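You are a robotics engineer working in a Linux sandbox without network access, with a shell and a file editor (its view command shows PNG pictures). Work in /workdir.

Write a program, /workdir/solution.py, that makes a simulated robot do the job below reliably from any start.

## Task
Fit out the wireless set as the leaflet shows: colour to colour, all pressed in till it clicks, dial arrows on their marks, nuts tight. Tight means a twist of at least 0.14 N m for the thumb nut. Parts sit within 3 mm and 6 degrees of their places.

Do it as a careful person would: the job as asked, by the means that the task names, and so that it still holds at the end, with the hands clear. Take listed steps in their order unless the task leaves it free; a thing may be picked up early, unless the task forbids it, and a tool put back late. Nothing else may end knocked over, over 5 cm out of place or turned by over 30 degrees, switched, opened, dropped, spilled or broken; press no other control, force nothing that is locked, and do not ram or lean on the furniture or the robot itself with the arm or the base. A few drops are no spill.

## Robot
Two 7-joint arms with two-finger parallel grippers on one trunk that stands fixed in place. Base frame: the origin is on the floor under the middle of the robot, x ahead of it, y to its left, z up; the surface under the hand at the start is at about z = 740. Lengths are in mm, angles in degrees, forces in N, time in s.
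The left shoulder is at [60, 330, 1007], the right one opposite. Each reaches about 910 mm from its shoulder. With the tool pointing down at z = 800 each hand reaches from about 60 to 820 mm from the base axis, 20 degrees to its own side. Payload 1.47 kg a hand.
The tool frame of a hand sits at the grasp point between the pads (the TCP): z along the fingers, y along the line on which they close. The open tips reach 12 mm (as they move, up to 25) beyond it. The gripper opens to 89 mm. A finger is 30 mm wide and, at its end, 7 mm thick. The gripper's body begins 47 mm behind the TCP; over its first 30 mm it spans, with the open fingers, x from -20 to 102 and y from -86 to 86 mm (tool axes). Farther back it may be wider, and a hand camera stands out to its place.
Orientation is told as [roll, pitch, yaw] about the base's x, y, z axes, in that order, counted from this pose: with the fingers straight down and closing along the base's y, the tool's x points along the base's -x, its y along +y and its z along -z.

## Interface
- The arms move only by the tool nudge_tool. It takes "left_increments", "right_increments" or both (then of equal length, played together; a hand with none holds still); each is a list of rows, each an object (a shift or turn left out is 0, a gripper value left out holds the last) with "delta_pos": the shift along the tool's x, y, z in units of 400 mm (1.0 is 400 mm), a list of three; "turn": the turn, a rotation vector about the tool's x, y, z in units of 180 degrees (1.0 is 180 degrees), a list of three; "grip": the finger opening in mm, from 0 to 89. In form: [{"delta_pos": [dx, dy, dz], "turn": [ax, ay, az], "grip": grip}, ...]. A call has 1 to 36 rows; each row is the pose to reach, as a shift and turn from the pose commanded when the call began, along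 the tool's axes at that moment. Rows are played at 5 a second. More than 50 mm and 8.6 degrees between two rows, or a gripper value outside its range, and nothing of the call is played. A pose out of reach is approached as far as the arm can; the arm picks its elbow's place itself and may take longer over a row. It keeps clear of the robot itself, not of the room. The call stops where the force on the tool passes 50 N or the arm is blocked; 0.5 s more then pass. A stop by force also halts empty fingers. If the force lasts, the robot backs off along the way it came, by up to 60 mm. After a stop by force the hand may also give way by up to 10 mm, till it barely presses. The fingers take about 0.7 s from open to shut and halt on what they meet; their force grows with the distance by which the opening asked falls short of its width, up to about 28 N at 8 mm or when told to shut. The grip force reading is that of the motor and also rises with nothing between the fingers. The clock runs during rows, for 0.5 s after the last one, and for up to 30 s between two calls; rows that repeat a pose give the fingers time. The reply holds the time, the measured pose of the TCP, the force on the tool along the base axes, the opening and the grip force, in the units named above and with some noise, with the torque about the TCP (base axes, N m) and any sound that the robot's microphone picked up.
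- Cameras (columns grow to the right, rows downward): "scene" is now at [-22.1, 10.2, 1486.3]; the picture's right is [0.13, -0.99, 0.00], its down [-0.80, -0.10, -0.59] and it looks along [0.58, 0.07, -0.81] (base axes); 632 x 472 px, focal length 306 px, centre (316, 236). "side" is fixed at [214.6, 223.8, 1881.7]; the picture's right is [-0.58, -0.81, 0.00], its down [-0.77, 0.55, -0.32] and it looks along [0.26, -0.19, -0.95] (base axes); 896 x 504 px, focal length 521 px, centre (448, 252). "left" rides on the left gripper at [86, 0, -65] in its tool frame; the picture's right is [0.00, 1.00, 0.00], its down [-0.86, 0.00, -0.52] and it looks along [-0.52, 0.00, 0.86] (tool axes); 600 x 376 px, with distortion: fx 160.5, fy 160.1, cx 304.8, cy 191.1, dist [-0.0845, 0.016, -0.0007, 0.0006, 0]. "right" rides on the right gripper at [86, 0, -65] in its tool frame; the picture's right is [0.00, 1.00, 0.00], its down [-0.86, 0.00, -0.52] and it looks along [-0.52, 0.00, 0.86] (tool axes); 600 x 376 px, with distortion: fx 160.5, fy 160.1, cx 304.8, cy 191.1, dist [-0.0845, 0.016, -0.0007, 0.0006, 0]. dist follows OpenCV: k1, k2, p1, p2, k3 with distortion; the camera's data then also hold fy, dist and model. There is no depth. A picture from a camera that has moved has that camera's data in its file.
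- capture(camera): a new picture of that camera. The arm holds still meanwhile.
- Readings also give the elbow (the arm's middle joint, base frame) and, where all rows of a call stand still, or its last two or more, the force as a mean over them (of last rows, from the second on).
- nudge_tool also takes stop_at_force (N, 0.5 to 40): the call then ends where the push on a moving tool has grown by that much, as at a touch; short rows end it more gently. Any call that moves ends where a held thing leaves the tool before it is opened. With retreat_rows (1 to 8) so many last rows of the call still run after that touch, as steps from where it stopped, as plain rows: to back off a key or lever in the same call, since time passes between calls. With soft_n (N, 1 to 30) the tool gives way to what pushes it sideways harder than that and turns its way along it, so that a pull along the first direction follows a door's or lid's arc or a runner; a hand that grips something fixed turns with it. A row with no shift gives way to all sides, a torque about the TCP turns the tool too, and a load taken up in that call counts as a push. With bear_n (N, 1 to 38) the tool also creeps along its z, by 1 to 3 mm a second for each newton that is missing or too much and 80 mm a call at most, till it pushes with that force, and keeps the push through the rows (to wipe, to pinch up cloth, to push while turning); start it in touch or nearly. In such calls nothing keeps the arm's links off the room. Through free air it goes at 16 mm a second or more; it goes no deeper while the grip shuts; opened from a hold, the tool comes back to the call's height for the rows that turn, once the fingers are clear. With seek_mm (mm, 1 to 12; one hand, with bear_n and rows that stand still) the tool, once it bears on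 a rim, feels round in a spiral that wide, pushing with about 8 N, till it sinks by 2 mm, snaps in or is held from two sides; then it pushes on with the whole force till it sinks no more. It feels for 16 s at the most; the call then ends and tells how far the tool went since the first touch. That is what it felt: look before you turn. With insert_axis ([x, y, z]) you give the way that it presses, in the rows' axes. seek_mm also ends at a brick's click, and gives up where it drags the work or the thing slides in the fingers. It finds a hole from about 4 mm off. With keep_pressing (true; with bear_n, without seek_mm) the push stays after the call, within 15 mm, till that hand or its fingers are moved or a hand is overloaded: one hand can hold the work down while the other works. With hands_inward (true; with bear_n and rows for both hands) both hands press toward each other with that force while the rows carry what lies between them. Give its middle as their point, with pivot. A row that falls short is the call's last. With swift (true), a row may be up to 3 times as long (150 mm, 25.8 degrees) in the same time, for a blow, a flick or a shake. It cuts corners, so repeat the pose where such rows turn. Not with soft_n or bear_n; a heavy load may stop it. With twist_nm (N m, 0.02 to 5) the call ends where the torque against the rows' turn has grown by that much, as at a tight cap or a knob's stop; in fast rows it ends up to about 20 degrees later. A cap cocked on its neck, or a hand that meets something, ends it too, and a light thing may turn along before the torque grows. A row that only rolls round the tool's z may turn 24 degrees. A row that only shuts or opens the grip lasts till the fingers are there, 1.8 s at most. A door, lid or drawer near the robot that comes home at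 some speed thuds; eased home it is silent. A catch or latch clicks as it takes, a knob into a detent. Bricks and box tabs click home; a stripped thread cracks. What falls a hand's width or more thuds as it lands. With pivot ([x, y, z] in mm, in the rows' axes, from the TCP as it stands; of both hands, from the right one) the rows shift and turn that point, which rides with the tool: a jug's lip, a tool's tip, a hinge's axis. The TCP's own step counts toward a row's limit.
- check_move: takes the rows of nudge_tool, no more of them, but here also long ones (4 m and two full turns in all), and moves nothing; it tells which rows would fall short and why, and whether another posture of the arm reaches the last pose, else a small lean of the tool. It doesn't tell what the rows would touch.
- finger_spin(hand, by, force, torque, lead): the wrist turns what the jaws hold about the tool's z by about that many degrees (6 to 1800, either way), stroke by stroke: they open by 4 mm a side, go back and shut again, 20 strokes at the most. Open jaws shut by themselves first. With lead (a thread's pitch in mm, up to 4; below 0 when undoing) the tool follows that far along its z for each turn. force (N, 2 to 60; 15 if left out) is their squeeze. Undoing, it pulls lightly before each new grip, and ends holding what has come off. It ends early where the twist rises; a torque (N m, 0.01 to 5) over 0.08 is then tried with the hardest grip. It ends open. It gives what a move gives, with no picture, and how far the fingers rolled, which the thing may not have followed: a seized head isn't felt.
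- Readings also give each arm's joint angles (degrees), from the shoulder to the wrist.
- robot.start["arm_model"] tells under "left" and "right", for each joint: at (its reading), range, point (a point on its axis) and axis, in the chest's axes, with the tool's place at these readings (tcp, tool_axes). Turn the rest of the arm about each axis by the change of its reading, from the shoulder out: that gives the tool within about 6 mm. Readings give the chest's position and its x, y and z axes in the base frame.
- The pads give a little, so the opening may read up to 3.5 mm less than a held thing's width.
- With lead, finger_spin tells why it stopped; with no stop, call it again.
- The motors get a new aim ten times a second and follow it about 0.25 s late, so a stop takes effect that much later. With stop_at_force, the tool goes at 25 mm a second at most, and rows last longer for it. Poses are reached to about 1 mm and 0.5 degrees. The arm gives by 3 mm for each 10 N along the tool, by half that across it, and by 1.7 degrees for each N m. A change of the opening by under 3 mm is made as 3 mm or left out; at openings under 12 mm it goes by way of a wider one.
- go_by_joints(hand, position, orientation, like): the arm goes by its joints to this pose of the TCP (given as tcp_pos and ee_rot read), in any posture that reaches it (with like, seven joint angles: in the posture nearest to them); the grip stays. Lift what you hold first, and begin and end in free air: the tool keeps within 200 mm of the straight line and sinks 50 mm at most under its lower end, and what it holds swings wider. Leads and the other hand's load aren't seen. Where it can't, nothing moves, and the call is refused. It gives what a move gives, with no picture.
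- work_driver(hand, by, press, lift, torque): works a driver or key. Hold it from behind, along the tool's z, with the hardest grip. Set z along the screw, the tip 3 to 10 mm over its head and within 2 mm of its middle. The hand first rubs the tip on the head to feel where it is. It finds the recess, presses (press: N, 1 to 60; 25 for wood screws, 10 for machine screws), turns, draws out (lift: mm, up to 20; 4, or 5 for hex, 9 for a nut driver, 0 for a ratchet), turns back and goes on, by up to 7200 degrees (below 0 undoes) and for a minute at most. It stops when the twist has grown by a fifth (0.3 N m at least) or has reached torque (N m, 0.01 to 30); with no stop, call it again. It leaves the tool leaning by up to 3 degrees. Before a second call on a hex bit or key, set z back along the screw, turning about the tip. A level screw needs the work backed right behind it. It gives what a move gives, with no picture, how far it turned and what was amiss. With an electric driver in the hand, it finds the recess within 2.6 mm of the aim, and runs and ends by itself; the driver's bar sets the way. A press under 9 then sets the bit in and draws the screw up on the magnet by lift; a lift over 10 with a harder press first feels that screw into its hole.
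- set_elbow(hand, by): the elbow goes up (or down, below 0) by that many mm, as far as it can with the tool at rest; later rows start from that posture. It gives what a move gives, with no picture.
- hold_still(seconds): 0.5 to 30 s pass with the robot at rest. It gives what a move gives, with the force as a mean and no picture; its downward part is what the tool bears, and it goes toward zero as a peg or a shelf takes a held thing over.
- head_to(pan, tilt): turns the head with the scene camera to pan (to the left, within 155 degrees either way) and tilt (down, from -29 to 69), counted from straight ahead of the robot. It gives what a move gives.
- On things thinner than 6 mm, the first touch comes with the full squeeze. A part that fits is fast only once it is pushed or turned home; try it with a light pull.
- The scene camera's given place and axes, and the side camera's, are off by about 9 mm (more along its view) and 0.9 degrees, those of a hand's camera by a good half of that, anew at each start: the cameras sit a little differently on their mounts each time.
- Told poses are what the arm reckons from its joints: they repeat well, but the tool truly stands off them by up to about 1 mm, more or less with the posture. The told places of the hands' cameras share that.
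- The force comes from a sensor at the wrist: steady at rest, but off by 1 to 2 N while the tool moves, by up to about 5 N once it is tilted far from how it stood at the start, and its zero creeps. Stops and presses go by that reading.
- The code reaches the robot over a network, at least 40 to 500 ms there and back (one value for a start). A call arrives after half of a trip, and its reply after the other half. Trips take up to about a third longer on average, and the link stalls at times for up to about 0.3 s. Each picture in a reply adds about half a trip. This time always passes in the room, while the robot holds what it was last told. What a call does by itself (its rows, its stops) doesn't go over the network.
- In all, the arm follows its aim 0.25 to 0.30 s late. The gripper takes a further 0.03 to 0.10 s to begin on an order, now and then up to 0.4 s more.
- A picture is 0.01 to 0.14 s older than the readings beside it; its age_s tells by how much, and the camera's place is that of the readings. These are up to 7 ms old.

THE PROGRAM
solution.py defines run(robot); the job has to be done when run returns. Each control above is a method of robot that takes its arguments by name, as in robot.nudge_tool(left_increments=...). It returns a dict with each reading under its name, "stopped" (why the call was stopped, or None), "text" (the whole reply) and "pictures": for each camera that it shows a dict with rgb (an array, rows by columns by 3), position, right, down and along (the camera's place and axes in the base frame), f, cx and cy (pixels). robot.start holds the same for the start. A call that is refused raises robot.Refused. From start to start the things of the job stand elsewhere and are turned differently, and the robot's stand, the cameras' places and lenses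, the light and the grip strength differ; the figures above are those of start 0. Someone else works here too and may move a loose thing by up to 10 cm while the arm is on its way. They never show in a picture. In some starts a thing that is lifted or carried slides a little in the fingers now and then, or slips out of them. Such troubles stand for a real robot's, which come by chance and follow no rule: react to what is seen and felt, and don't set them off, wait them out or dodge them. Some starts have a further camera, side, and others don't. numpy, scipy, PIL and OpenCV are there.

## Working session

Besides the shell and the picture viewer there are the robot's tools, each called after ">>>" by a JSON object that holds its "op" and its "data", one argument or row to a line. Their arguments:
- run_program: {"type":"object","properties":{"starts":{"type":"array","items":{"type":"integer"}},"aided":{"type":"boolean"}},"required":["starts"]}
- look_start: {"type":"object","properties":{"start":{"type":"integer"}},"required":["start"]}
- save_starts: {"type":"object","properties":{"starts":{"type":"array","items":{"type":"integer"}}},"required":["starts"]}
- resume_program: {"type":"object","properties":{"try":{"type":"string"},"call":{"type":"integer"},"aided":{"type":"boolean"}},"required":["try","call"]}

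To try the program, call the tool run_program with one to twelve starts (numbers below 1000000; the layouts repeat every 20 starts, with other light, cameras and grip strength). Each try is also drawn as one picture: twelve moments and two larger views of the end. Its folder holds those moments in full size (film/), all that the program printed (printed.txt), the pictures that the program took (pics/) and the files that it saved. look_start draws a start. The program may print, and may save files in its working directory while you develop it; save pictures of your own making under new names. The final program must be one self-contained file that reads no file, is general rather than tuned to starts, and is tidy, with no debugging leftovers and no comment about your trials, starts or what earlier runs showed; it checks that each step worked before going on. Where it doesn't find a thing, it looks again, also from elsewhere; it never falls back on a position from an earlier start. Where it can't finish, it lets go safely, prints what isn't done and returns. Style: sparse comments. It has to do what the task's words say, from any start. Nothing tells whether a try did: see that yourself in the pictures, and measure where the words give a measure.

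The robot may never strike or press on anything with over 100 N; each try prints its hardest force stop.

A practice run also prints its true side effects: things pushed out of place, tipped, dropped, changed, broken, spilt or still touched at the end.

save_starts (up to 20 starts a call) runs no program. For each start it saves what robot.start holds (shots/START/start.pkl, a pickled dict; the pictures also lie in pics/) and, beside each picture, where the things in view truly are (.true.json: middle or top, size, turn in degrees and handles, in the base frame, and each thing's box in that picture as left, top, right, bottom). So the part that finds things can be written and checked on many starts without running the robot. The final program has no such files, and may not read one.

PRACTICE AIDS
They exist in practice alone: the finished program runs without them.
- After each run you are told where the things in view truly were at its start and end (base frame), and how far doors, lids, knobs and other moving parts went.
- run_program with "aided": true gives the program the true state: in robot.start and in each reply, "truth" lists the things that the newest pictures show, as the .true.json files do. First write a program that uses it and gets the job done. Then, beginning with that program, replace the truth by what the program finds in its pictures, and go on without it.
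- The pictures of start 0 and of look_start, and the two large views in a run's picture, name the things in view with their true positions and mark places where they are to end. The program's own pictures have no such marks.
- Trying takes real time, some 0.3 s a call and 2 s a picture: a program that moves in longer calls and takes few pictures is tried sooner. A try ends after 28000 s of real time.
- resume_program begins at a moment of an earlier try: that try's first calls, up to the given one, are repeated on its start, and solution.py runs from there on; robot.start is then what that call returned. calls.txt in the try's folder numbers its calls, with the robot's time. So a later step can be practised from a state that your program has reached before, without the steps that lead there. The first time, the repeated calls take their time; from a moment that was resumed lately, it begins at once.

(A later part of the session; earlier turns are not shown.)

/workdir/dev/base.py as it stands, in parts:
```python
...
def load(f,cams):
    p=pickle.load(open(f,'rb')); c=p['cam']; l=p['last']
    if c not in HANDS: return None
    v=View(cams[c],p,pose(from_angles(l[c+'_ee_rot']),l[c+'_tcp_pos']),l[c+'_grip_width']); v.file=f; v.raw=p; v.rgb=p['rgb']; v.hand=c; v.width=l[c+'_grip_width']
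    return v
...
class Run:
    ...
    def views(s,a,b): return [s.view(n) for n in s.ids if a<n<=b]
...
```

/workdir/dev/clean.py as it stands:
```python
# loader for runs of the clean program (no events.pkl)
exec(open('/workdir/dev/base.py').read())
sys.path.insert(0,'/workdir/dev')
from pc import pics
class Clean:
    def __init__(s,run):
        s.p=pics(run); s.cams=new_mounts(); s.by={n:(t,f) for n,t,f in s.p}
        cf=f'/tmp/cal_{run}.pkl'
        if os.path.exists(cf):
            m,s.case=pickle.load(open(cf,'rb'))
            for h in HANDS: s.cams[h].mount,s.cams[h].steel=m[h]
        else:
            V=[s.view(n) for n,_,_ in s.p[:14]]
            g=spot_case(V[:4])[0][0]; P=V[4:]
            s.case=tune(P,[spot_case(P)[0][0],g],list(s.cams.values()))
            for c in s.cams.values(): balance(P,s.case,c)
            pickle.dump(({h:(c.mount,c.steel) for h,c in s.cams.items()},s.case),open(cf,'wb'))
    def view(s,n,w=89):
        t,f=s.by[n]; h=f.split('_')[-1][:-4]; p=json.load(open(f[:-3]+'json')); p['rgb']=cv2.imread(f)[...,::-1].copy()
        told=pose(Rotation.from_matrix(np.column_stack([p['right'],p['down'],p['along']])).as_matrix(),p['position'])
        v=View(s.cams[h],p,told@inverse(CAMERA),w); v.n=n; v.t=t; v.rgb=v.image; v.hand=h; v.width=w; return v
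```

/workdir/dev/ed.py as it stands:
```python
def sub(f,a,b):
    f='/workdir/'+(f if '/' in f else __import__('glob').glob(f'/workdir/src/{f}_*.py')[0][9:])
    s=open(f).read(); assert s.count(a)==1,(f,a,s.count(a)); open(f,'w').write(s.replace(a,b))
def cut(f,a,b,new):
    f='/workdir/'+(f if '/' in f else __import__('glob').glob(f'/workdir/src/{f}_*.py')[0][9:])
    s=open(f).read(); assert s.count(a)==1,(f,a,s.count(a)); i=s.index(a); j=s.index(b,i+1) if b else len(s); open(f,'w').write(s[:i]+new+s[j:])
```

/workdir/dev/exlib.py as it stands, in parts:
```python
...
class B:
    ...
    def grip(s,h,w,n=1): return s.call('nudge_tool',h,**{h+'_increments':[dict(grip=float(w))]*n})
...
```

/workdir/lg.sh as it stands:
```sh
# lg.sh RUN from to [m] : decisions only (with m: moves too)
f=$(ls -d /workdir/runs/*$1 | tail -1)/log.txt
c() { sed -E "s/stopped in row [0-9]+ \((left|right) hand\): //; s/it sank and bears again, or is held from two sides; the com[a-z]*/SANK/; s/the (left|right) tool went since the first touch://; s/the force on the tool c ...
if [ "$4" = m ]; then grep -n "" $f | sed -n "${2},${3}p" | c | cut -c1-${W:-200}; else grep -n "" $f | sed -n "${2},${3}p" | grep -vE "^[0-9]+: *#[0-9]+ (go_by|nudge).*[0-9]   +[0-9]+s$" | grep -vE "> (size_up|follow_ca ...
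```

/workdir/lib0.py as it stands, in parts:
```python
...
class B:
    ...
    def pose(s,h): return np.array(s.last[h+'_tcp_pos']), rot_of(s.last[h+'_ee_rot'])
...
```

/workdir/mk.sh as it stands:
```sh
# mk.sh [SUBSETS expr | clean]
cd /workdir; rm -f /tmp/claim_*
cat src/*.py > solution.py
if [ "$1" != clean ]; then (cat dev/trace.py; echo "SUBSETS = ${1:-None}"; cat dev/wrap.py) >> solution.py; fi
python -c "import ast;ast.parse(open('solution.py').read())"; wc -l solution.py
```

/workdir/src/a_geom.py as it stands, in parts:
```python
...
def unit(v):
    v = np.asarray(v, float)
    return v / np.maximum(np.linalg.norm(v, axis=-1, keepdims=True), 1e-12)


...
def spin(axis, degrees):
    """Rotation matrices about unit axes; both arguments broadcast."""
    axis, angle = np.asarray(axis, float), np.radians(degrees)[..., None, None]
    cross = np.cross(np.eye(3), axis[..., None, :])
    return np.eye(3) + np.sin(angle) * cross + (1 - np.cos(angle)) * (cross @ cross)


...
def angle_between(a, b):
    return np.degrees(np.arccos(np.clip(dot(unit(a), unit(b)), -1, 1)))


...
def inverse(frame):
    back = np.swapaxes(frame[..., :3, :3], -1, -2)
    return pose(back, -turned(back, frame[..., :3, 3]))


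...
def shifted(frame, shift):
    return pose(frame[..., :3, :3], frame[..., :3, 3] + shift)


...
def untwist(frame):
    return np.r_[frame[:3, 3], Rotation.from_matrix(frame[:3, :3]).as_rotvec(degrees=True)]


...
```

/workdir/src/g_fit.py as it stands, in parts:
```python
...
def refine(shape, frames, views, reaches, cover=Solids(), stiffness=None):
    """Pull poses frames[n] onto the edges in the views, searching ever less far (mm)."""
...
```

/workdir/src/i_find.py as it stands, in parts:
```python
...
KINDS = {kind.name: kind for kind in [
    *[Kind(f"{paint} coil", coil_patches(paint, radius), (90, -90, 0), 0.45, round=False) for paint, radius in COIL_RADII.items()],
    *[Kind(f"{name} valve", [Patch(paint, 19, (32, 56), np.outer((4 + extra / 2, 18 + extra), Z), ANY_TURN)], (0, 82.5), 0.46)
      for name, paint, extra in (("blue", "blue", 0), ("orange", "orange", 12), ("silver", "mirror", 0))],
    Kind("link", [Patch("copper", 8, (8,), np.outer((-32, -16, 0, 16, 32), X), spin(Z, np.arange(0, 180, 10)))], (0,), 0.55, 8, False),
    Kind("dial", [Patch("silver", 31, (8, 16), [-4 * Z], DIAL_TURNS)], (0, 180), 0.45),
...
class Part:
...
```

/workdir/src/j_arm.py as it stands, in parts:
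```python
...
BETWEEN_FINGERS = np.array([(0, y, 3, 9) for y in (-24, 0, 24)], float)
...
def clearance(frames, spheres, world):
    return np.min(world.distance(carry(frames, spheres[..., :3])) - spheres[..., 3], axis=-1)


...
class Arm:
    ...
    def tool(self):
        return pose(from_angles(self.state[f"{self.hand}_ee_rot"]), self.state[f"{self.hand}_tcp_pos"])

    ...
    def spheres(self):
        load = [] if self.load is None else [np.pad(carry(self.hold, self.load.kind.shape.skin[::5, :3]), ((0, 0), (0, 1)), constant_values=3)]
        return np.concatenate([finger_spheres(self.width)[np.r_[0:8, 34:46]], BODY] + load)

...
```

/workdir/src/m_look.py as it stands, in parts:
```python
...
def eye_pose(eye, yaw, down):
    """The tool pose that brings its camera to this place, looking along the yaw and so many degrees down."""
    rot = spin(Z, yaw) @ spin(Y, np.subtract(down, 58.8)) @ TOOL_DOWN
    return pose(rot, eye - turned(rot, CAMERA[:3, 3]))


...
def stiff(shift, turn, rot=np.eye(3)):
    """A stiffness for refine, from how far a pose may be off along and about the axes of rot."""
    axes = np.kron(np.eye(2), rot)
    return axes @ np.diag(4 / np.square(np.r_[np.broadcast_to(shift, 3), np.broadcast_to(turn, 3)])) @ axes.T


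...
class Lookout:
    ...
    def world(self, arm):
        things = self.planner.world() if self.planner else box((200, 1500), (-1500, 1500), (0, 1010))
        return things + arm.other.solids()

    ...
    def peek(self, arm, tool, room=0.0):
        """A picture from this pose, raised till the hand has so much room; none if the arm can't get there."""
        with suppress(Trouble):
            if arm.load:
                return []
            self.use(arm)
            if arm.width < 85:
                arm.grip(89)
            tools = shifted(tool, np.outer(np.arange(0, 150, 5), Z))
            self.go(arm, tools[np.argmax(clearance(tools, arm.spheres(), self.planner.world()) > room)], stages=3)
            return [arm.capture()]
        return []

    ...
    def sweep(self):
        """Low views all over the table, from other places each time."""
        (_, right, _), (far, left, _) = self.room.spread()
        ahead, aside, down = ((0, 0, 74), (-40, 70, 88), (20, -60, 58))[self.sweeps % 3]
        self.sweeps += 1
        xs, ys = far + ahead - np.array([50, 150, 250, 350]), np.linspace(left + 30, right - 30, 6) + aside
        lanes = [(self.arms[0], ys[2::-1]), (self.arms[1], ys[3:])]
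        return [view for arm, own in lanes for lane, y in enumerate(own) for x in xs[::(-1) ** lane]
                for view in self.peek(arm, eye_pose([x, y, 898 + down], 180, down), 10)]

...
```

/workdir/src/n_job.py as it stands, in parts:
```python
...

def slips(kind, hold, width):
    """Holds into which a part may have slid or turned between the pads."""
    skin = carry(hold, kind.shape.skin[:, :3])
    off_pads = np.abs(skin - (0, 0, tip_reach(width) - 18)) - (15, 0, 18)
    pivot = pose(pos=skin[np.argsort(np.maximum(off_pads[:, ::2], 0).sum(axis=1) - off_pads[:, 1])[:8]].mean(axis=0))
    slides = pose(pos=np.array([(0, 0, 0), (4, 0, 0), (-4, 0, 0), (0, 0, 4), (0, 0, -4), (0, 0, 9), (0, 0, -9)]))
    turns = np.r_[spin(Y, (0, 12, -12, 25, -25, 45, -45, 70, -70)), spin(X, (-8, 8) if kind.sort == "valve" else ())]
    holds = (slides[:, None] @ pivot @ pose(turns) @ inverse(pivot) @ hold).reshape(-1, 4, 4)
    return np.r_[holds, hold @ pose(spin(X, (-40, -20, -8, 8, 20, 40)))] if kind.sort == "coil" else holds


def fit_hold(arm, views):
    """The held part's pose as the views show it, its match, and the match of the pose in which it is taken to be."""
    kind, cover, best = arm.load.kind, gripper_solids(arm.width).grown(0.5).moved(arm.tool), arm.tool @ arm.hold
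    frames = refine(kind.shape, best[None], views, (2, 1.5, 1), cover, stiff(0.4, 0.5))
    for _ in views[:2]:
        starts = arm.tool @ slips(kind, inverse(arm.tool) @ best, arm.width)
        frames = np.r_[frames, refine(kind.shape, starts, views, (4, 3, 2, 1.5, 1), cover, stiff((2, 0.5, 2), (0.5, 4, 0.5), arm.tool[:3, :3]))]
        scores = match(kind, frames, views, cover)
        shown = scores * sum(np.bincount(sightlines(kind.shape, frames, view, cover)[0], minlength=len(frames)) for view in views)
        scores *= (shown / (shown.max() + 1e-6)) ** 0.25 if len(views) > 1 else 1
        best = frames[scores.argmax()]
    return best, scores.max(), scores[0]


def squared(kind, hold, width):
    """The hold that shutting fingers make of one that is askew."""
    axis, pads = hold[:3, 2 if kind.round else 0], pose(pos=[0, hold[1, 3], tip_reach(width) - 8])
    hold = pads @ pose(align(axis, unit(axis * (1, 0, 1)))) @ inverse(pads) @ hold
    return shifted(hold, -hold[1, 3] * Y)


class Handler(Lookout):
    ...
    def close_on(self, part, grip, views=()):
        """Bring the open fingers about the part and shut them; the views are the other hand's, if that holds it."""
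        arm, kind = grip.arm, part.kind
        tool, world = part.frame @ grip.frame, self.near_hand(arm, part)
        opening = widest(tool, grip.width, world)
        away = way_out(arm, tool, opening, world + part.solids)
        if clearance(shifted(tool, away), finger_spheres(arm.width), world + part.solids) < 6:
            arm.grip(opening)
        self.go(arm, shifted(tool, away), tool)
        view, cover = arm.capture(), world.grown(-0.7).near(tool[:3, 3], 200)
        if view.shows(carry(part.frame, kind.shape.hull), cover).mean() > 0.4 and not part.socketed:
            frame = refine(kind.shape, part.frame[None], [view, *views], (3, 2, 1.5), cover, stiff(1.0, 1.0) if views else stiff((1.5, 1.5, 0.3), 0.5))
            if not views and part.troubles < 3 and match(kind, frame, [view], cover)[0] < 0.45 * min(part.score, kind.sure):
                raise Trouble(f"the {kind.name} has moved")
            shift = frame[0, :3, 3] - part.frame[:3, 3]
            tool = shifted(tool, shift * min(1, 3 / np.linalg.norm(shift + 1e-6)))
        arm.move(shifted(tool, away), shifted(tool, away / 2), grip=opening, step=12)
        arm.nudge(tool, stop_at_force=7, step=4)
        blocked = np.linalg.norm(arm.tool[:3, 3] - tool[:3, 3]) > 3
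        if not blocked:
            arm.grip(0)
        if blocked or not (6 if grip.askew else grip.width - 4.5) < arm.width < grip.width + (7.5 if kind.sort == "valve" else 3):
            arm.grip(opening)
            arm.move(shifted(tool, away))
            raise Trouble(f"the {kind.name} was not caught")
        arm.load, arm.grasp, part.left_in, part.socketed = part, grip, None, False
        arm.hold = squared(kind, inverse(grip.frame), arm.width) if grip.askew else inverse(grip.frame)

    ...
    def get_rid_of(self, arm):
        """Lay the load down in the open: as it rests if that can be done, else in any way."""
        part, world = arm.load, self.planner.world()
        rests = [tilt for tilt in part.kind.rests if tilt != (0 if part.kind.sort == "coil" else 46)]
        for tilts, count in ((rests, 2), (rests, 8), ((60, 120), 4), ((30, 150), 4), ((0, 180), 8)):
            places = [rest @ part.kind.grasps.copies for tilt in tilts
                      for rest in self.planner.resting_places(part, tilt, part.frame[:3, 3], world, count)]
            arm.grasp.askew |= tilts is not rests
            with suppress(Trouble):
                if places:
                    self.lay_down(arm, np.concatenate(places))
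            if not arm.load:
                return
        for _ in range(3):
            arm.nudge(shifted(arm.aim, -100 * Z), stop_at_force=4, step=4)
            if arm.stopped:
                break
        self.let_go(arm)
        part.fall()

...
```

View /workdir/v/a.png

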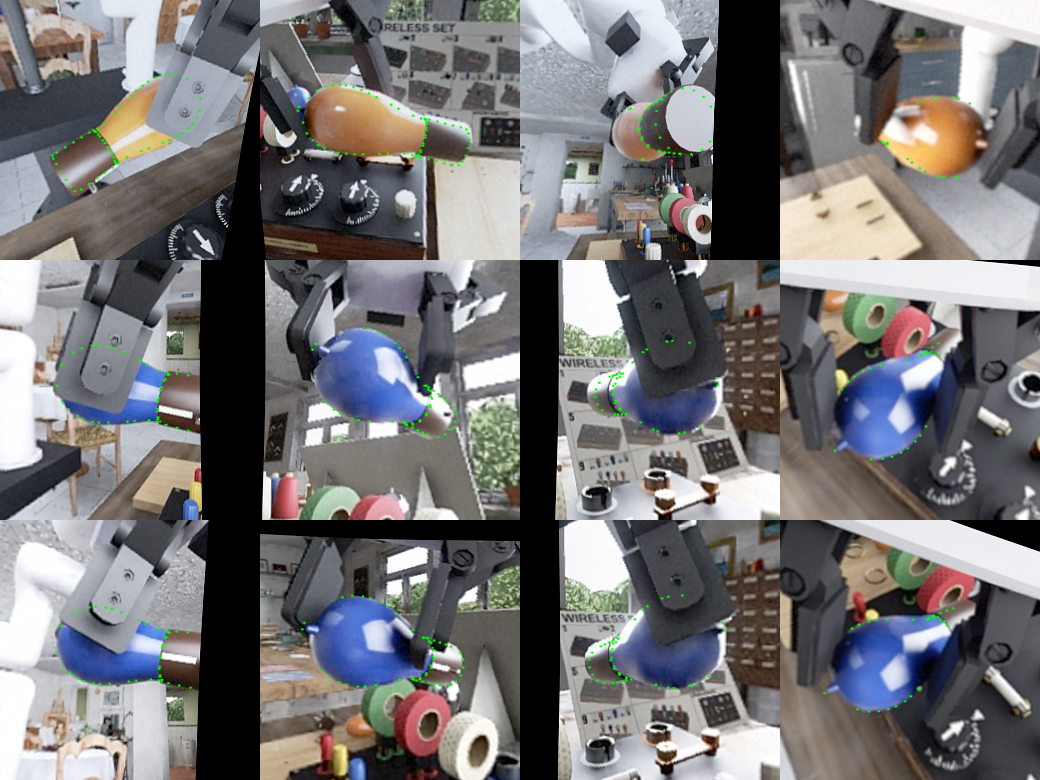

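```bash
cd /workdir && python - <<'E'
import glob,re,collections
c=collections.Counter()
for f in glob.glob('runs/021_*/log.txt')+glob.glob('runs/018_*/log.txt'):
    L=open(f).read().split('\n')
    for i,l in enumerate(L):
        if '> fit_hold' in l and 'valve' in l:
            h=l.split()[2][0]
            for m in L[i::-1]:
                g=re.search(r'#\d+ \w+ '+h+r' .* g ([\d.]+)',m)
                if g: c[round(float(g[1]))]+=1; break
print(sorted(c.items()))
E
python - <<'E'
exec(open('/workdir/dev/ed.py').read())
sub('n','''def slips(kind, hold, width):''','''def aslant(kind, width):
    """Whether this opening means a valve that is held aslant by its bulb."""
    return kind.sort == "valve" and width > 46


def slips(kind, hold, width):''')
sub('n','''    turns = np.r_[spin(Y, (0, 12, -12, 25, -25, 45, -45, 70, -70)), spin(X, (-8, 8) if kind.sort == "valve" else ())]
''','''    rolls = spin(unit(np.cross(hold[:3, 2], Y)), (-30, -15, 15, 30)) if aslant(kind, width) else spin(X, (-8, 8) if kind.sort == "valve" else ())
    turns = np.r_[spin(Y, (0, 12, -12, 25, -25, 45, -45, 70, -70)), rolls]
''')
sub('n','''    for _ in views[:2]:
        starts = arm.tool @ slips(kind, inverse(arm.tool) @ best, arm.width)
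        frames = np.r_[frames, refine(kind.shape, starts, views, (4, 3, 2, 1.5, 1), cover, stiff((2, 0.5, 2), (0.5, 4, 0.5), arm.tool[:3, :3]))]
''','''    play = stiff(2, 4) if aslant(kind, arm.width) else stiff((2, 0.5, 2), (0.5, 4, 0.5), arm.tool[:3, :3])
    for _ in views[:2]:
        starts = arm.tool @ slips(kind, inverse(arm.tool) @ best, arm.width)
        frames = np.r_[frames, refine(kind.shape, starts, views, (4, 3, 2, 1.5, 1), cover, play)]
''')
sub('n','''squared(kind, inverse(grip.frame), arm.width) if grip.askew else''','''squared(kind, inverse(grip.frame), arm.width) if grip.askew and not aslant(kind, arm.width) else''')
sub('n','''        """Lay the load down in the open: as it rests if that can be done, else in any way."""''','''        """Lay the load down in the open: as it rests if that can be done, else in any way; a valve in a doubtful hold on its side."""''')
sub('n','''        for tilts, count in ((rests, 2), (rests, 8), ((60, 120), 4), ((30, 150), 4), ((0, 180), 8)):
''','''        ways = [(rests, 2), (rests, 8), ((60, 120), 4), ((30, 150), 4), ((0, 180), 8)]
        if part.kind.sort == "valve" and (arm.grasp.askew or aslant(part.kind, arm.width)):
            ways = [(rests[1:], 2), (rests[1:], 6)] + ways
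        for tilts, count in ways:
''')
sub('m','''np.argmax(clearance(tools, arm.spheres(), self.planner.world()) > room)''','''np.argmax(clearance(tools, np.r_[arm.spheres(), BETWEEN_FINGERS], self.planner.world()) > room)''')
sub('m','''eye_pose([x, y, 898 + down], 180, down), 10)]''','''eye_pose([x, y, 898 + down], 180, down), 25 if self.sweeps > 1 else 10)]''')
E
cat > dev/t124.py <<'E'
exec(open('/workdir/dev/clean.py').read())
class A: pass
rng=np.random.default_rng(0)
for run,name,W,ns in (('023_start1114','orange valve',54,(1067,1070,1073,1075)),('023_start1110','blue valve',50,(1084,1088,1094,1098))):
    r=Clean(run); kind=KINDS[name]
    own=r.view(ns[3],W); V=[r.view(n) for n in ns[:3]]+[own]; tool=own.tool; h=pickle.load(open(f'/tmp/hold_{ns[0]}.pkl','rb'))
    for ang in (0,8,8,15,15,25,25,35):
        P=pose(pos=[0,0,15]); a=A(); a.load=Part(kind); a.width=W; a.tool=tool; a.hold=shifted(P@pose(spin(unit(np.cross(h[:3,2],rng.normal(size=3))),ang))@inverse(P)@h,rng.normal(0,1.5,3))
        t=time.time(); f,b,k=fit_hold(a,V); t=time.time()-t; hh=inverse(tool)@f
        f1,b1,k1=fit_hold(a,[own]); d=np.linalg.norm(untwist(inverse(tool@a.hold)@f1).reshape(2,3),axis=1)
        print(name,ang,'best %.2f kept %.2f err %.1f deg %.1f mm  cpu %.1f | own best %.2f kept %.2f'%(b,k,angle_between(hh[:3,2],h[:3,2]),np.linalg.norm((hh-h)[:3,3]),t,b1,k1),d)
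E
python dev/t124.py
```

```text
[(28, 2), (42, 5), (43, 124), (44, 97), (50, 4), (54, 5)]
orange valve 0 best 0.33 kept 0.30 err 0.7 deg 0.8 mm  cpu 2.1 | own best 0.33 kept 0.27 [ 5.21 10.96]
orange valve 8 best 0.33 kept 0.23 err 0.9 deg 0.9 mm  cpu 2.0 | own best 0.32 kept 0.24 [24.91 29.08]
orange valve 8 best 0.32 kept 0.22 err 1.1 deg 0.5 mm  cpu 1.9 | own best 0.35 kept 0.27 [ 6.02 13.23]
orange valve 15 best 0.33 kept 0.16 err 2.0 deg 1.5 mm  cpu 2.1 | own best 0.39 kept 0.21 [10.76 15.93]
orange valve 15 best 0.34 kept 0.17 err 1.7 deg 1.2 mm  cpu 2.1 | own best 0.36 kept 0.24 [11.28 14.93]
orange valve 25 best 0.28 kept 0.17 err 3.4 deg 2.9 mm  cpu 2.0 | own best 0.24 kept 0.21 [3.71 0.84]
orange valve 25 best 0.22 kept 0.15 err 18.2 deg 10.7 mm  cpu 1.9 | own best 0.30 kept 0.21 [2.87 4.35]
orange valve 35 best 0.26 kept 0.15 err 22.2 deg 5.1 mm  cpu 2.0 | own best 0.32 kept 0.26 [21.98 46.42]
blue valve 0 best 0.59 kept 0.48 err 1.5 deg 0.8 mm  cpu 1.7 | own best 0.61 kept 0.51 [ 5.33 11.93]
blue valve 8 best 0.58 kept 0.36 err 2.0 deg 1.3 mm  cpu 1.7 | own best 0.61 kept 0.53 [ 3.49 11.83]
blue valve 8 best 0.58 kept 0.37 err 0.4 deg 0.3 mm  cpu 1.6 | own best 0.58 kept 0.38 [ 3.25 11.8 ]
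blue valve 15 best 0.59 kept 0.24 err 0.9 deg 0.7 mm  cpu 1.7 | own best 0.57 kept 0.26 [ 6.56 12.97]
blue valve 15 best 0.59 kept 0.34 err 1.1 deg 0.8 mm  cpu 1.6 | own best 0.60 kept 0.46 [ 7.41 15.15]
blue valve 25 best 0.49 kept 0.34 err 18.5 deg 8.0 mm  cpu 1.5 | own best 0.50 kept 0.38 [ 5.34 11.97]
blue valve 25 best 0.47 kept 0.26 err 19.3 deg 8.3 mm  cpu 1.7 | own best 0.58 kept 0.31 [ 2.91 12.51]
blue valve 35 best 0.46 kept 0.24 err 23.6 deg 9.1 mm  cpu 1.7 | own best 0.46 kept 0.36 [ 3.77 12.05]
```

```bash
cd /workdir && python - <<'E'
exec(open('/workdir/dev/ed.py').read())
sub('n','''    play = stiff(2, 4) if aslant(kind, arm.width) else stiff((2, 0.5, 2), (0.5, 4, 0.5), arm.tool[:3, :3])
''','''    reaches, play = (4, 3, 2, 1.5, 1), stiff((2, 0.5, 2), (0.5, 4, 0.5), arm.tool[:3, :3])
    if aslant(kind, arm.width) and len(views) > 1:
        reaches, play = (10, 7, 4, 2, 1), stiff(5, 10)
''')
sub('n','''starts, views, (4, 3, 2, 1.5, 1), cover, play)]''','''starts, views, reaches, cover, play)]''')
E
python dev/t124.py; sed -n 80,140p dev/wrap.py; cat dev/trace.py; cat lm.sh
```

```text
orange valve 0 best 0.33 kept 0.30 err 0.2 deg 0.3 mm  cpu 2.1 | own best 0.33 kept 0.27 [ 5.25 10.88]
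orange valve 8 best 0.32 kept 0.23 err 0.3 deg 0.2 mm  cpu 1.9 | own best 0.30 kept 0.24 [11.1  15.02]
orange valve 8 best 0.33 kept 0.22 err 0.3 deg 0.2 mm  cpu 1.9 | own best 0.33 kept 0.27 [ 4.57 11.56]
orange valve 15 best 0.33 kept 0.16 err 0.5 deg 0.3 mm  cpu 2.0 | own best 0.35 kept 0.21 [15.06 15.03]
orange valve 15 best 0.33 kept 0.17 err 0.4 deg 0.4 mm  cpu 1.8 | own best 0.36 kept 0.24 [11.24 15.03]
orange valve 25 best 0.32 kept 0.16 err 0.8 deg 0.6 mm  cpu 2.1 | own best 0.24 kept 0.21 [3.59 0.6 ]
orange valve 25 best 0.32 kept 0.14 err 0.2 deg 0.0 mm  cpu 2.0 | own best 0.30 kept 0.21 [3.79 0.06]
orange valve 35 best 0.32 kept 0.15 err 0.6 deg 0.2 mm  cpu 1.9 | own best 0.30 kept 0.26 [ 3.98 13.25]
blue valve 0 best 0.58 kept 0.48 err 1.6 deg 1.0 mm  cpu 1.7 | own best 0.61 kept 0.51 [ 6.18 15.  ]
blue valve 8 best 0.59 kept 0.36 err 1.8 deg 1.0 mm  cpu 1.8 | own best 0.57 kept 0.53 [3.26 0.52]
blue valve 8 best 0.60 kept 0.36 err 1.3 deg 0.7 mm  cpu 1.7 | own best 0.54 kept 0.38 [13.74 67.02]
blue valve 15 best 0.59 kept 0.23 err 1.7 deg 1.0 mm  cpu 1.7 | own best 0.50 kept 0.26 [23.39 69.19]
blue valve 15 best 0.59 kept 0.34 err 1.6 deg 1.0 mm  cpu 1.8 | own best 0.58 kept 0.46 [ 5.56 14.98]
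blue valve 25 best 0.58 kept 0.32 err 2.0 deg 1.4 mm  cpu 1.7 | own best 0.50 kept 0.38 [ 5.37 11.88]
blue valve 25 best 0.60 kept 0.24 err 1.1 deg 0.7 mm  cpu 1.5 | own best 0.56 kept 0.31 [ 4.43 25.46]
blue valve 35 best 0.59 kept 0.22 err 1.9 deg 1.2 mm  cpu 1.7 | own best 0.41 kept 0.36 [ 3.52 11.97]
        ev = dict(name=name, n0=STATE['n'], args=plain(args), parts=plain(STATE['job'].parts) if STATE['job'] else None); EVENTS.append(ev)
        try:
            r = f(*a, **k)
        except Trouble as e:
            DEPTH[0] -= 1; log('!', name, 'TROUBLE', e); ev.update(n1=STATE['n'], trouble=str(e)); dump(); raise
        DEPTH[0] -= 1; ev.update(n1=STATE['n'], after=plain(args), result=plain(r), truth=STATE['truth'])
        if after: log('<', name, '' if r is None else brief(r), *[brief(x) for x, b in zip(args, before) if brief(x) != b], 'cpu %.1f' % (time.process_time() - c))
        if name in ('advance', 'survey'): dump()
        return r
    setattr(owner, name, g) if owner else globals().__setitem__(name, g)
VIEWS = {}
_capture = Arm.capture
def capture(self):
    v = _capture(self); v.n = STATE['n']; VIEWS[v.n] = (self.hand, v.tool, self.width)
    off = np.linalg.norm(v.told[:3, 3] - (v.tool @ CAMERA)[:3, 3])
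    return v
Arm.capture = capture
_init = Trouble.__init__
def _trouble(self, *a): _init(self, *a); log('~', str(a[0])[:100]) if 'refused' not in a[0] else None
Trouble.__init__ = _trouble
for _n in TRACE_LOOK.split(): traced(Lookout, _n)
for _n in TRACE_FIT.split(): traced(Fitter, _n)
for _n in TRACE_HAND.split(): traced(Handler, _n)
traced(None, 'fit_hold')
for _n in ('route', 'put_aside', 'in_the_way', 'snatch'): traced(Planner, _n)
traced(None, 'best_spin'); traced(Arm, 'push')
_leaflet, _run = leaflet, run
def run(robot):
    k = claim(); log('BEGIN', k, time.strftime('%X'), os.getcwd())
    try:
        if SUBSETS:
            seats = leaflet(); seats = [seats[i] for i in SUBSETS[k % len(SUBSETS)]]
            Fitter(Proxy(robot)).fit_out(seats)
            print([(s.kind.name, s.done) for s in seats])
        else: _run(Proxy(robot))
    except Exception:
        log(traceback.format_exc()); print(traceback.format_exc()[-500:])
    dump()
    import resource
    log('END', time.strftime('%X'), 'cpu %.0f' % time.process_time(), 'rss', resource.getrusage(resource.RUSAGE_SELF).ru_maxrss // 1024, 't', STATE['t'])


TRACE_LOOK = 'track_case survey sweep find inspect size_up seek_near find_key review'
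TRACE_HAND = 'close_on study_hold show_hold let_go hand_over lay_down'
TRACE_FIT = 'recover advance insert key_in feel_in press_home tighten height_in set_arrow'
W=230 bash /workdir/lg.sh $1 $2 $3 m | grep -v "go_by\|STRAYED\|REFUSED\|> \(size_up\|fit_hold\|best_spin\|route\|let_go\|study\|find\|sweep\|review\|close_on\|inspect\|recover\|height_in\|press_home\|in_the_way\|put_aside\)\|< \(let_go\|study_hold\|find\|sweep\|recover\|review\|close_on\)" | sed "${4:-s/| T-off[^>]*>/>/g}; s/stopped in row [0-9]* ([a-z]* hand)://; s/row [0-9]* ([a-z]*)://; s/it sank and bears again, or is held from two sides/SANK/; s/\[stops so far[^]]*\]//; s/nudge //" | cut -c1-${C:-175}
```

```bash
cd /workdir; bash mk.sh "[[15,17]]"
```

```text
2762 solution.py
```

>>> {"op": "run_program", "data": {
  "starts": [1114,1134,1154,1174,1194,1130,1150,1135],
  "aided": true
}}

```text
start 1114: the program ran to its end; ended at 572 s after 350 calls; force stops 0; side effects: none; picture: runs/024_start1114/film.png
truly, at the start (base frame, mm): wireless case middle [651.0, 173.0, 792.0], turned -90.0 degrees; copper link middle [500.0, -135.0, 766.0], turned -90.0 degrees; thumb nut middle [444.0, 584.0, 750.0], turned -146.0 degrees; thumb nut middle [518.0, 652.0, 747.0], turned -82.0 degrees; resistor cartridge middle [563.0, -190.0, 766.0], turned -90.0 degrees; small knob middle [616.0, -195.0, 767.0], turned 146.0 degrees; small knob middle [489.0, -289.0, 751.0], turned 149.0 degrees; tuning dial middle [451.0, 0.0, 751.0], turned 45.0 degrees; tuning dial middle [633.0, -86.0, 767.0], turned 144.0 degrees; red plug middle [594.0, 648.0, 747.0], turned -32.0 degrees; yellow plug middle [430.0, 511.0, 747.0], turned 153.0 degrees; blue plug middle [411.0, 600.0, 747.0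], turned 91.0 degrees; green coil middle [740.0, -135.0, 792.0], turned -90.0 degrees; red coil middle [740.0, -197.0, 788.0], turned -90.0 degrees; cream coil middle [657.0, -305.0, 749.0], turned -117.0 degrees; silver valve middle [496.0, 508.0, 775.0], turned 31.0 degrees
truly, at the end (base frame, mm): wireless case middle [651.0, 173.0, 792.0], turned -90.0 degrees; copper link middle [500.0, -135.0, 766.0], turned -90.0 degrees; thumb nut middle [444.0, 584.0, 750.0], turned -146.0 degrees; thumb nut middle [518.0, 652.0, 747.0], turned -82.0 degrees; resistor cartridge middle [563.0, -190.0, 766.0], turned -90.0 degrees; small knob middle [616.0, -195.0, 767.0], turned 146.0 degrees; small knob middle [489.0, -289.0, 751.0], turned 149.0 degrees; tuning dial middle [451.0, 0.0, 751.0], turned 45.0 degrees; tuning dial middle [633.0, -86.0, 767.0], turned 144.0 degrees; red plug middle [594.0, 648.0, 747.0], turned -32.0 degrees; yellow plug middle [430.0, 511.0, 747.0], turned 153.0 degrees; blue plug middle [411.0, 600.0, 747.0], turned 91.0 degrees; green coil middle [740.0, -135.0, 792.0], turned -90.0 degrees; red coil middle [740.0, -197.0, 788.0], turned -90.0 degrees; cream coil middle [657.0, -305.0, 749.0], turned -117.0 degrees; silver valve middle [496.0, 508.0, 775.0], turned 31.0 degrees
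[('blue valve', True), ('orange valve', True)]

start 1134: the program ran to its end; ended at 481 s after 304 calls; force stops 0; side effects: none; picture: runs/024_start1134/film.png
truly, at the start (base frame, mm): wireless case middle [651.0, 173.0, 792.0], turned -90.0 degrees; copper link middle [500.0, -135.0, 766.0], turned -90.0 degrees; thumb nut middle [444.0, 584.0, 750.0], turned -146.0 degrees; thumb nut middle [518.0, 652.0, 747.0], turned -82.0 degrees; resistor cartridge middle [563.0, -190.0, 766.0], turned -90.0 degrees; small knob middle [616.0, -195.0, 767.0], turned 146.0 degrees; small knob middle [489.0, -289.0, 751.0], turned 149.0 degrees; tuning dial middle [451.0, 0.0, 751.0], turned 45.0 degrees; tuning dial middle [633.0, -86.0, 767.0], turned 144.0 degrees; red plug middle [594.0, 648.0, 747.0], turned -32.0 degrees; yellow plug middle [430.0, 511.0, 747.0], turned 153.0 degrees; blue plug middle [411.0, 600.0, 747.0], turned 91.0 degrees; green coil middle [740.0, -135.0, 792.0], turned -90.0 degrees; red coil middle [740.0, -197.0, 788.0], turned -90.0 degrees; cream coil middle [657.0, -305.0, 749.0], turned -117.0 degrees; silver valve middle [496.0, 508.0, 775.0], turned 31.0 degrees
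truly, at the end (base frame, mm): wireless case middle [651.0, 173.0, 792.0], turned -90.0 degrees; copper link middle [500.0, -135.0, 766.0], turned -90.0 degrees; thumb nut middle [444.0, 584.0, 750.0], turned -146.0 degrees; thumb nut middle [518.0, 652.0, 747.0], turned -82.0 degrees; resistor cartridge middle [563.0, -190.0, 766.0], turned -90.0 degrees; small knob middle [616.0, -195.0, 767.0], turned 146.0 degrees; small knob middle [489.0, -289.0, 751.0], turned 149.0 degrees; tuning dial middle [451.0, 0.0, 751.0], turned 45.0 degrees; tuning dial middle [633.0, -86.0, 767.0], turned 144.0 degrees; red plug middle [594.0, 648.0, 747.0], turned -32.0 degrees; yellow plug middle [430.0, 511.0, 747.0], turned 153.0 degrees; blue plug middle [411.0, 600.0, 747.0], turned 91.0 degrees; green coil middle [740.0, -135.0, 792.0], turned -90.0 degrees; red coil middle [740.0, -197.0, 788.0], turned -90.0 degrees; cream coil middle [657.0, -305.0, 749.0], turned -117.0 degrees; silver valve middle [496.0, 508.0, 775.0], turned 31.0 degrees
[('blue valve', True), ('orange valve', True)]

start 1154: the program ran to its end; ended at 697 s after 393 calls; force stops 0; side effects: none; picture: runs/024_start1154/film.png
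truly, at the start (base frame, mm): wireless case middle [651.0, 173.0, 792.0], turned -90.0 degrees; copper link middle [500.0, -135.0, 766.0], turned -90.0 degrees; thumb nut middle [444.0, 584.0, 750.0], turned -146.0 degrees; thumb nut middle [518.0, 652.0, 747.0], turned -82.0 degrees; resistor cartridge middle [563.0, -190.0, 766.0], turned -90.0 degrees; small knob middle [616.0, -195.0, 767.0], turned 146.0 degrees; small knob middle [489.0, -289.0, 751.0], turned 149.0 degrees; tuning dial middle [451.0, 0.0, 751.0], turned 45.0 degrees; tuning dial middle [633.0, -86.0, 767.0], turned 144.0 degrees; red plug middle [594.0, 648.0, 747.0], turned -32.0 degrees; yellow plug middle [430.0, 511.0, 747.0], turned 153.0 degrees; blue plug middle [411.0, 600.0, 747.0], turned 91.0 degrees; green coil middle [740.0, -135.0, 792.0], turned -90.0 degrees; red coil middle [740.0, -197.0, 788.0], turned -90.0 degrees; cream coil middle [657.0, -305.0, 749.0], turned -117.0 degrees; silver valve middle [496.0, 508.0, 775.0], turned 31.0 degrees
truly, at the end (base frame, mm): wireless case middle [651.0, 173.0, 792.0], turned -90.0 degrees; copper link middle [500.0, -135.0, 766.0], turned -90.0 degrees; thumb nut middle [444.0, 584.0, 750.0], turned -146.0 degrees; thumb nut middle [518.0, 652.0, 747.0], turned -82.0 degrees; resistor cartridge middle [563.0, -190.0, 766.0], turned -90.0 degrees; small knob middle [616.0, -195.0, 767.0], turned 146.0 degrees; small knob middle [489.0, -289.0, 751.0], turned 149.0 degrees; tuning dial middle [451.0, 0.0, 751.0], turned 45.0 degrees; tuning dial middle [633.0, -86.0, 767.0], turned 144.0 degrees; red plug middle [594.0, 648.0, 747.0], turned -32.0 degrees; yellow plug middle [430.0, 511.0, 747.0], turned 153.0 degrees;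 blue plug middle [411.0, 600.0, 747.0], turned 91.0 degrees; green coil middle [740.0, -135.0, 792.0], turned -90.0 degrees; red coil middle [740.0, -197.0, 788.0], turned -90.0 degrees; cream coil middle [657.0, -305.0, 749.0], turned -117.0 degrees; silver valve middle [496.0, 508.0, 775.0], turned 31.0 degrees
[('blue valve', True), ('orange valve', True)]

start 1174: the program ran to its end; ended at 574 s after 355 calls; force stops 0; side effects: none; picture: runs/024_start1174/film.png
truly, at the start (base frame, mm): wireless case middle [651.0, 173.0, 792.0], turned -90.0 degrees; copper link middle [500.0, -135.0, 766.0], turned -90.0 degrees; thumb nut middle [444.0, 584.0, 750.0], turned -146.0 degrees; thumb nut middle [518.0, 652.0, 747.0], turned -82.0 degrees; resistor cartridge middle [563.0, -190.0, 766.0], turned -90.0 degrees; small knob middle [616.0, -195.0, 767.0], turned 146.0 degrees; small knob middle [489.0, -289.0, 751.0], turned 149.0 degrees; tuning dial middle [451.0, 0.0, 751.0], turned 45.0 degrees; tuning dial middle [633.0, -86.0, 767.0], turned 144.0 degrees; red plug middle [594.0, 648.0, 747.0], turned -32.0 degrees; yellow plug middle [430.0, 511.0, 747.0], turned 153.0 degrees; blue plug middle [411.0, 600.0, 747.0], turned 91.0 degrees; green coil middle [740.0, -135.0, 792.0], turned -90.0 degrees; red coil middle [740.0, -197.0, 788.0], turned -90.0 degrees; cream coil middle [657.0, -305.0, 749.0], turned -117.0 degrees; silver valve middle [496.0, 508.0, 775.0], turned 31.0 degrees
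truly, at the end (base frame, mm): wireless case middle [651.0, 173.0, 792.0], turned -90.0 degrees; copper link middle [500.0, -135.0, 766.0], turned -90.0 degrees; thumb nut middle [444.0, 584.0, 750.0], turned -146.0 degrees; thumb nut middle [518.0, 652.0, 747.0], turned -82.0 degrees; resistor cartridge middle [563.0, -190.0, 766.0], turned -90.0 degrees; small knob middle [616.0, -195.0, 767.0], turned 146.0 degrees; small knob middle [489.0, -289.0, 751.0], turned 149.0 degrees; tuning dial middle [441.0, -11.0, 751.0], turned 40.0 degrees; tuning dial middle [633.0, -86.0, 767.0], turned 144.0 degrees; red plug middle [594.0, 648.0, 747.0], turned -32.0 degrees; yellow plug middle [430.0, 511.0, 747.0], turned 153.0 degrees; blue plug middle [411.0, 600.0, 747.0], turned 91.0 degrees; green coil middle [740.0, -135.0, 792.0], turned -90.0 degrees; red coil middle [740.0, -197.0, 788.0], turned -90.0 degrees; cream coil middle [657.0, -305.0, 749.0], turned -117.0 degrees; silver valve middle [496.0, 508.0, 775.0], turned 31.0 degrees
[('blue valve', True), ('orange valve', True)]

start 1194: the program ran to its end; ended at 658 s after 343 calls; force stops 0; side effects: none; picture: runs/024_start1194/film.png
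truly, at the start (base frame, mm): wireless case middle [651.0, 172.0, 792.0], turned -90.0 degrees; copper link middle [500.0, -135.0, 766.0], turned -90.0 degrees; thumb nut middle [445.0, 584.0, 750.0], turned -146.0 degrees; thumb nut middle [518.0, 652.0, 747.0], turned -82.0 degrees; resistor cartridge middle [563.0, -190.0, 766.0], turned -90.0 degrees; small knob middle [616.0, -195.0, 767.0], turned 146.0 degrees; small knob middle [489.0, -289.0, 751.0], turned 149.0 degrees; tuning dial middle [451.0, -1.0, 751.0], turned 45.0 degrees; tuning dial middle [633.0, -86.0, 767.0], turned 144.0 degrees; red plug middle [594.0, 648.0, 747.0], turned -32.0 degrees; yellow plug middle [430.0, 511.0, 747.0], turned 153.0 degrees; blue plug middle [412.0, 600.0, 747.0], turned 91.0 degrees; green coil middle [740.0, -136.0, 792.0], turned -90.0 degrees; red coil middle [740.0, -198.0, 788.0], turned -90.0 degrees; cream coil middle [657.0, -306.0, 749.0], turned -117.0 degrees; silver valve middle [496.0, 508.0, 775.0], turned 31.0 degrees
truly, at the end (base frame, mm): wireless case middle [651.0, 172.0, 792.0], turned -90.0 degrees; copper link middle [500.0, -135.0, 766.0], turned -90.0 degrees; thumb nut middle [445.0, 584.0, 750.0], turned -146.0 degrees; thumb nut middle [518.0, 652.0, 747.0], turned -82.0 degrees; resistor cartridge middle [563.0, -190.0, 766.0], turned -90.0 degrees; small knob middle [616.0, -195.0, 767.0], turned 146.0 degrees; small knob middle [489.0, -289.0, 751.0], turned 149.0 degrees; tuning dial middle [451.0, -1.0, 751.0], turned 45.0 degrees; tuning dial middle [633.0, -86.0, 767.0], turned 144.0 degrees; red plug middle [594.0, 648.0, 747.0], turned -32.0 degrees; yellow plug middle [430.0, 511.0, 747.0], turned 153.0 degrees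; blue plug middle [412.0, 600.0, 747.0], turned 91.0 degrees; green coil middle [740.0, -136.0, 792.0], turned -90.0 degrees; red coil middle [740.0, -198.0, 788.0], turned -90.0 degrees; cream coil middle [657.0, -306.0, 749.0], turned -117.0 degrees; silver valve middle [496.0, 508.0, 775.0], turned 32.0 degrees
[('blue valve', True), ('orange valve', True)]

start 1130: the program ran to its end; ended at 637 s after 335 calls; force stops 1, the hardest at 50 N; side effects: none; picture: runs/024_start1130/film.png
truly, at the start (base frame, mm): wireless case middle [595.0, 30.0, 792.0], turned -90.0 degrees; copper link middle [439.0, -283.0, 766.0], turned -99.0 degrees; thumb nut middle [412.0, 449.0, 763.0], turned -143.0 degrees; thumb nut middle [567.0, 446.0, 763.0], turned -56.0 degrees; resistor cartridge middle [493.0, -348.0, 766.0], turned -99.0 degrees; small knob middle [430.0, -110.0, 751.0], turned 47.0 degrees; small knob middle [429.0, -12.0, 751.0], turned -106.0 degrees; tuning dial middle [415.0, -389.0, 763.0], turned -116.0 degrees; tuning dial middle [599.0, -290.0, 767.0], turned 171.0 degrees; red plug middle [592.0, 243.0, 747.0], turned -24.0 degrees; yellow plug middle [407.0, 141.0, 747.0], turned -160.0 degrees; blue plug middle [378.0, 443.0, 747.0], turned 163.0 degrees; green coil middle [676.0, -322.0, 792.0], turned -99.0 degrees; red coil middle [666.0, -384.0, 788.0], turned -99.0 degrees; cream coil middle [647.0, -194.0, 772.0], turned -107.0 degrees; silver valve middle [628.0, 475.0, 766.0], turned 123.0 degrees
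truly, at the end (base frame, mm): wireless case middle [595.0, 30.0, 792.0], turned -90.0 degrees; copper link middle [439.0, -283.0, 766.0], turned -99.0 degrees; thumb nut middle [412.0, 449.0, 763.0], turned -143.0 degrees; thumb nut middle [567.0, 446.0, 763.0], turned -56.0 degrees; resistor cartridge middle [493.0, -348.0, 766.0], turned -99.0 degrees; small knob middle [430.0, -110.0, 751.0], turned 47.0 degrees; small knob middle [429.0, -12.0, 751.0], turned -106.0 degrees; tuning dial middle [415.0, -389.0, 762.0], turned -116.0 degrees; tuning dial middle [599.0, -290.0, 767.0], turned 171.0 degrees; red plug middle [592.0, 243.0, 747.0], turned -24.0 degrees; yellow plug middle [407.0, 141.0, 747.0], turned -160.0 degrees; blue plug middle [378.0, 443.0, 747.0], turned 163.0 degrees; green coil middle [676.0, -322.0, 792.0], turned -99.0 degrees; red coil middle [666.0, -384.0, 788.0], turned -99.0 degrees; cream coil middle [647.0, -194.0, 772.0], turned -107.0 degrees; silver valve middle [628.0, 475.0, 766.0], turned 122.0 degrees
[('blue valve', True), ('orange valve', True)]

start 1150: the program ran to its end; ended at 547 s after 330 calls; force stops 0; side effects: none; picture: runs/024_start1150/film.png
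truly, at the start (base frame, mm): wireless case middle [595.0, 30.0, 792.0], turned -90.0 degrees; copper link middle [439.0, -283.0, 766.0], turned -99.0 degrees; thumb nut middle [412.0, 449.0, 763.0], turned -143.0 degrees; thumb nut middle [567.0, 446.0, 763.0], turned -56.0 degrees; resistor cartridge middle [493.0, -348.0, 766.0], turned -99.0 degrees; small knob middle [430.0, -110.0, 751.0], turned 47.0 degrees; small knob middle [429.0, -12.0, 751.0], turned -106.0 degrees; tuning dial middle [415.0, -389.0, 763.0], turned -116.0 degrees; tuning dial middle [599.0, -290.0, 767.0], turned 171.0 degrees; red plug middle [592.0, 243.0, 747.0], turned -24.0 degrees; yellow plug middle [407.0, 141.0, 747.0], turned -160.0 degrees; blue plug middle [378.0, 443.0, 747.0], turned 163.0 degrees; green coil middle [676.0, -322.0, 792.0], turned -99.0 degrees; red coil middle [666.0, -384.0, 788.0], turned -99.0 degrees; cream coil middle [647.0, -194.0, 772.0], turned -107.0 degrees; silver valve middle [628.0, 475.0, 766.0], turned 123.0 degrees
truly, at the end (base frame, mm): wireless case middle [595.0, 30.0, 792.0], turned -90.0 degrees; copper link middle [439.0, -283.0, 766.0], turned -99.0 degrees; thumb nut middle [412.0, 449.0, 763.0], turned -143.0 degrees; thumb nut middle [567.0, 446.0, 763.0], turned -56.0 degrees; resistor cartridge middle [493.0, -348.0, 766.0], turned -99.0 degrees; small knob middle [430.0, -110.0, 751.0], turned 47.0 degrees; small knob middle [429.0, -12.0, 751.0], turned -106.0 degrees; tuning dial middle [415.0, -389.0, 763.0], turned -116.0 degrees; tuning dial middle [599.0, -290.0, 767.0], turned 171.0 degrees; red plug middle [592.0, 243.0, 747.0], turned -24.0 degrees; yellow plug middle [407.0, 141.0, 747.0], turned -160.0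 degrees; blue plug middle [378.0, 443.0, 747.0], turned 163.0 degrees; green coil middle [676.0, -322.0, 792.0], turned -99.0 degrees; red coil middle [666.0, -384.0, 788.0], turned -99.0 degrees; cream coil middle [647.0, -194.0, 772.0], turned -107.0 degrees; silver valve middle [628.0, 475.0, 766.0], turned 121.0 degrees
[('blue valve', True), ('orange valve', True)]

start 1135: the program ran to its end; ended at 489 s after 261 calls; force stops 0; side effects: none; picture: runs/024_start1135/film.png
truly, at the start (base frame, mm): wireless case middle [595.0, 180.0, 792.0], turned -90.0 degrees; copper link middle [445.0, -135.0, 766.0], turned -92.0 degrees; thumb nut middle [543.0, 636.0, 747.0], turned 98.0 degrees; thumb nut middle [504.0, 586.0, 763.0], turned 43.0 degrees; resistor cartridge middle [507.0, -193.0, 766.0], turned -92.0 degrees; small knob middle [691.0, -75.0, 767.0], turned 44.0 degrees; small knob middle [546.0, -272.0, 751.0], turned 78.0 degrees; tuning dial middle [404.0, 76.0, 751.0], turned 173.0 degrees; tuning dial middle [664.0, -296.0, 751.0], turned 63.0 degrees; red plug middle [433.0, 189.0, 747.0], turned -55.0 degrees; yellow plug middle [372.0, 524.0, 747.0], turned -139.0 degrees; blue plug middle [581.0, 643.0, 747.0], turned -102.0 degrees; green coil middle [685.0, -144.0, 792.0], turned -92.0 degrees; red coil middle [683.0, -206.0, 788.0], turned -92.0 degrees; cream coil middle [533.0, -304.0, 749.0], turned 102.0 degrees; silver valve middle [713.0, 658.0, 759.0], turned 27.0 degrees
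truly, at the end (base frame, mm): wireless case middle [595.0, 180.0, 792.0], turned -90.0 degrees; copper link middle [445.0, -135.0, 766.0], turned -92.0 degrees; thumb nut middle [543.0, 636.0, 747.0], turned 98.0 degrees; thumb nut middle [504.0, 586.0, 763.0], turned 43.0 degrees; resistor cartridge middle [507.0, -193.0, 766.0], turned -92.0 degrees; small knob middle [691.0, -75.0, 767.0], turned 44.0 degrees; small knob middle [546.0, -272.0, 751.0], turned 78.0 degrees; tuning dial middle [404.0, 76.0, 751.0], turned 173.0 degrees; tuning dial middle [664.0, -296.0, 751.0], turned 63.0 degrees; red plug middle [433.0, 189.0, 747.0], turned -55.0 degrees; yellow plug middle [372.0, 524.0, 747.0], turned -139.0 degrees; blue plug middle [581.0, 643.0, 747.0], turned -102.0 degrees; green coil middle [685.0, -144.0, 792.0], turned -92.0 degrees; red coil middle [683.0, -206.0, 788.0], turned -92.0 degrees; cream coil middle [533.0, -304.0, 749.0], turned 102.0 degrees; silver valve middle [713.0, 658.0, 759.0], turned 27.0 degrees
[('blue valve', True), ('orange valve', True)]
```

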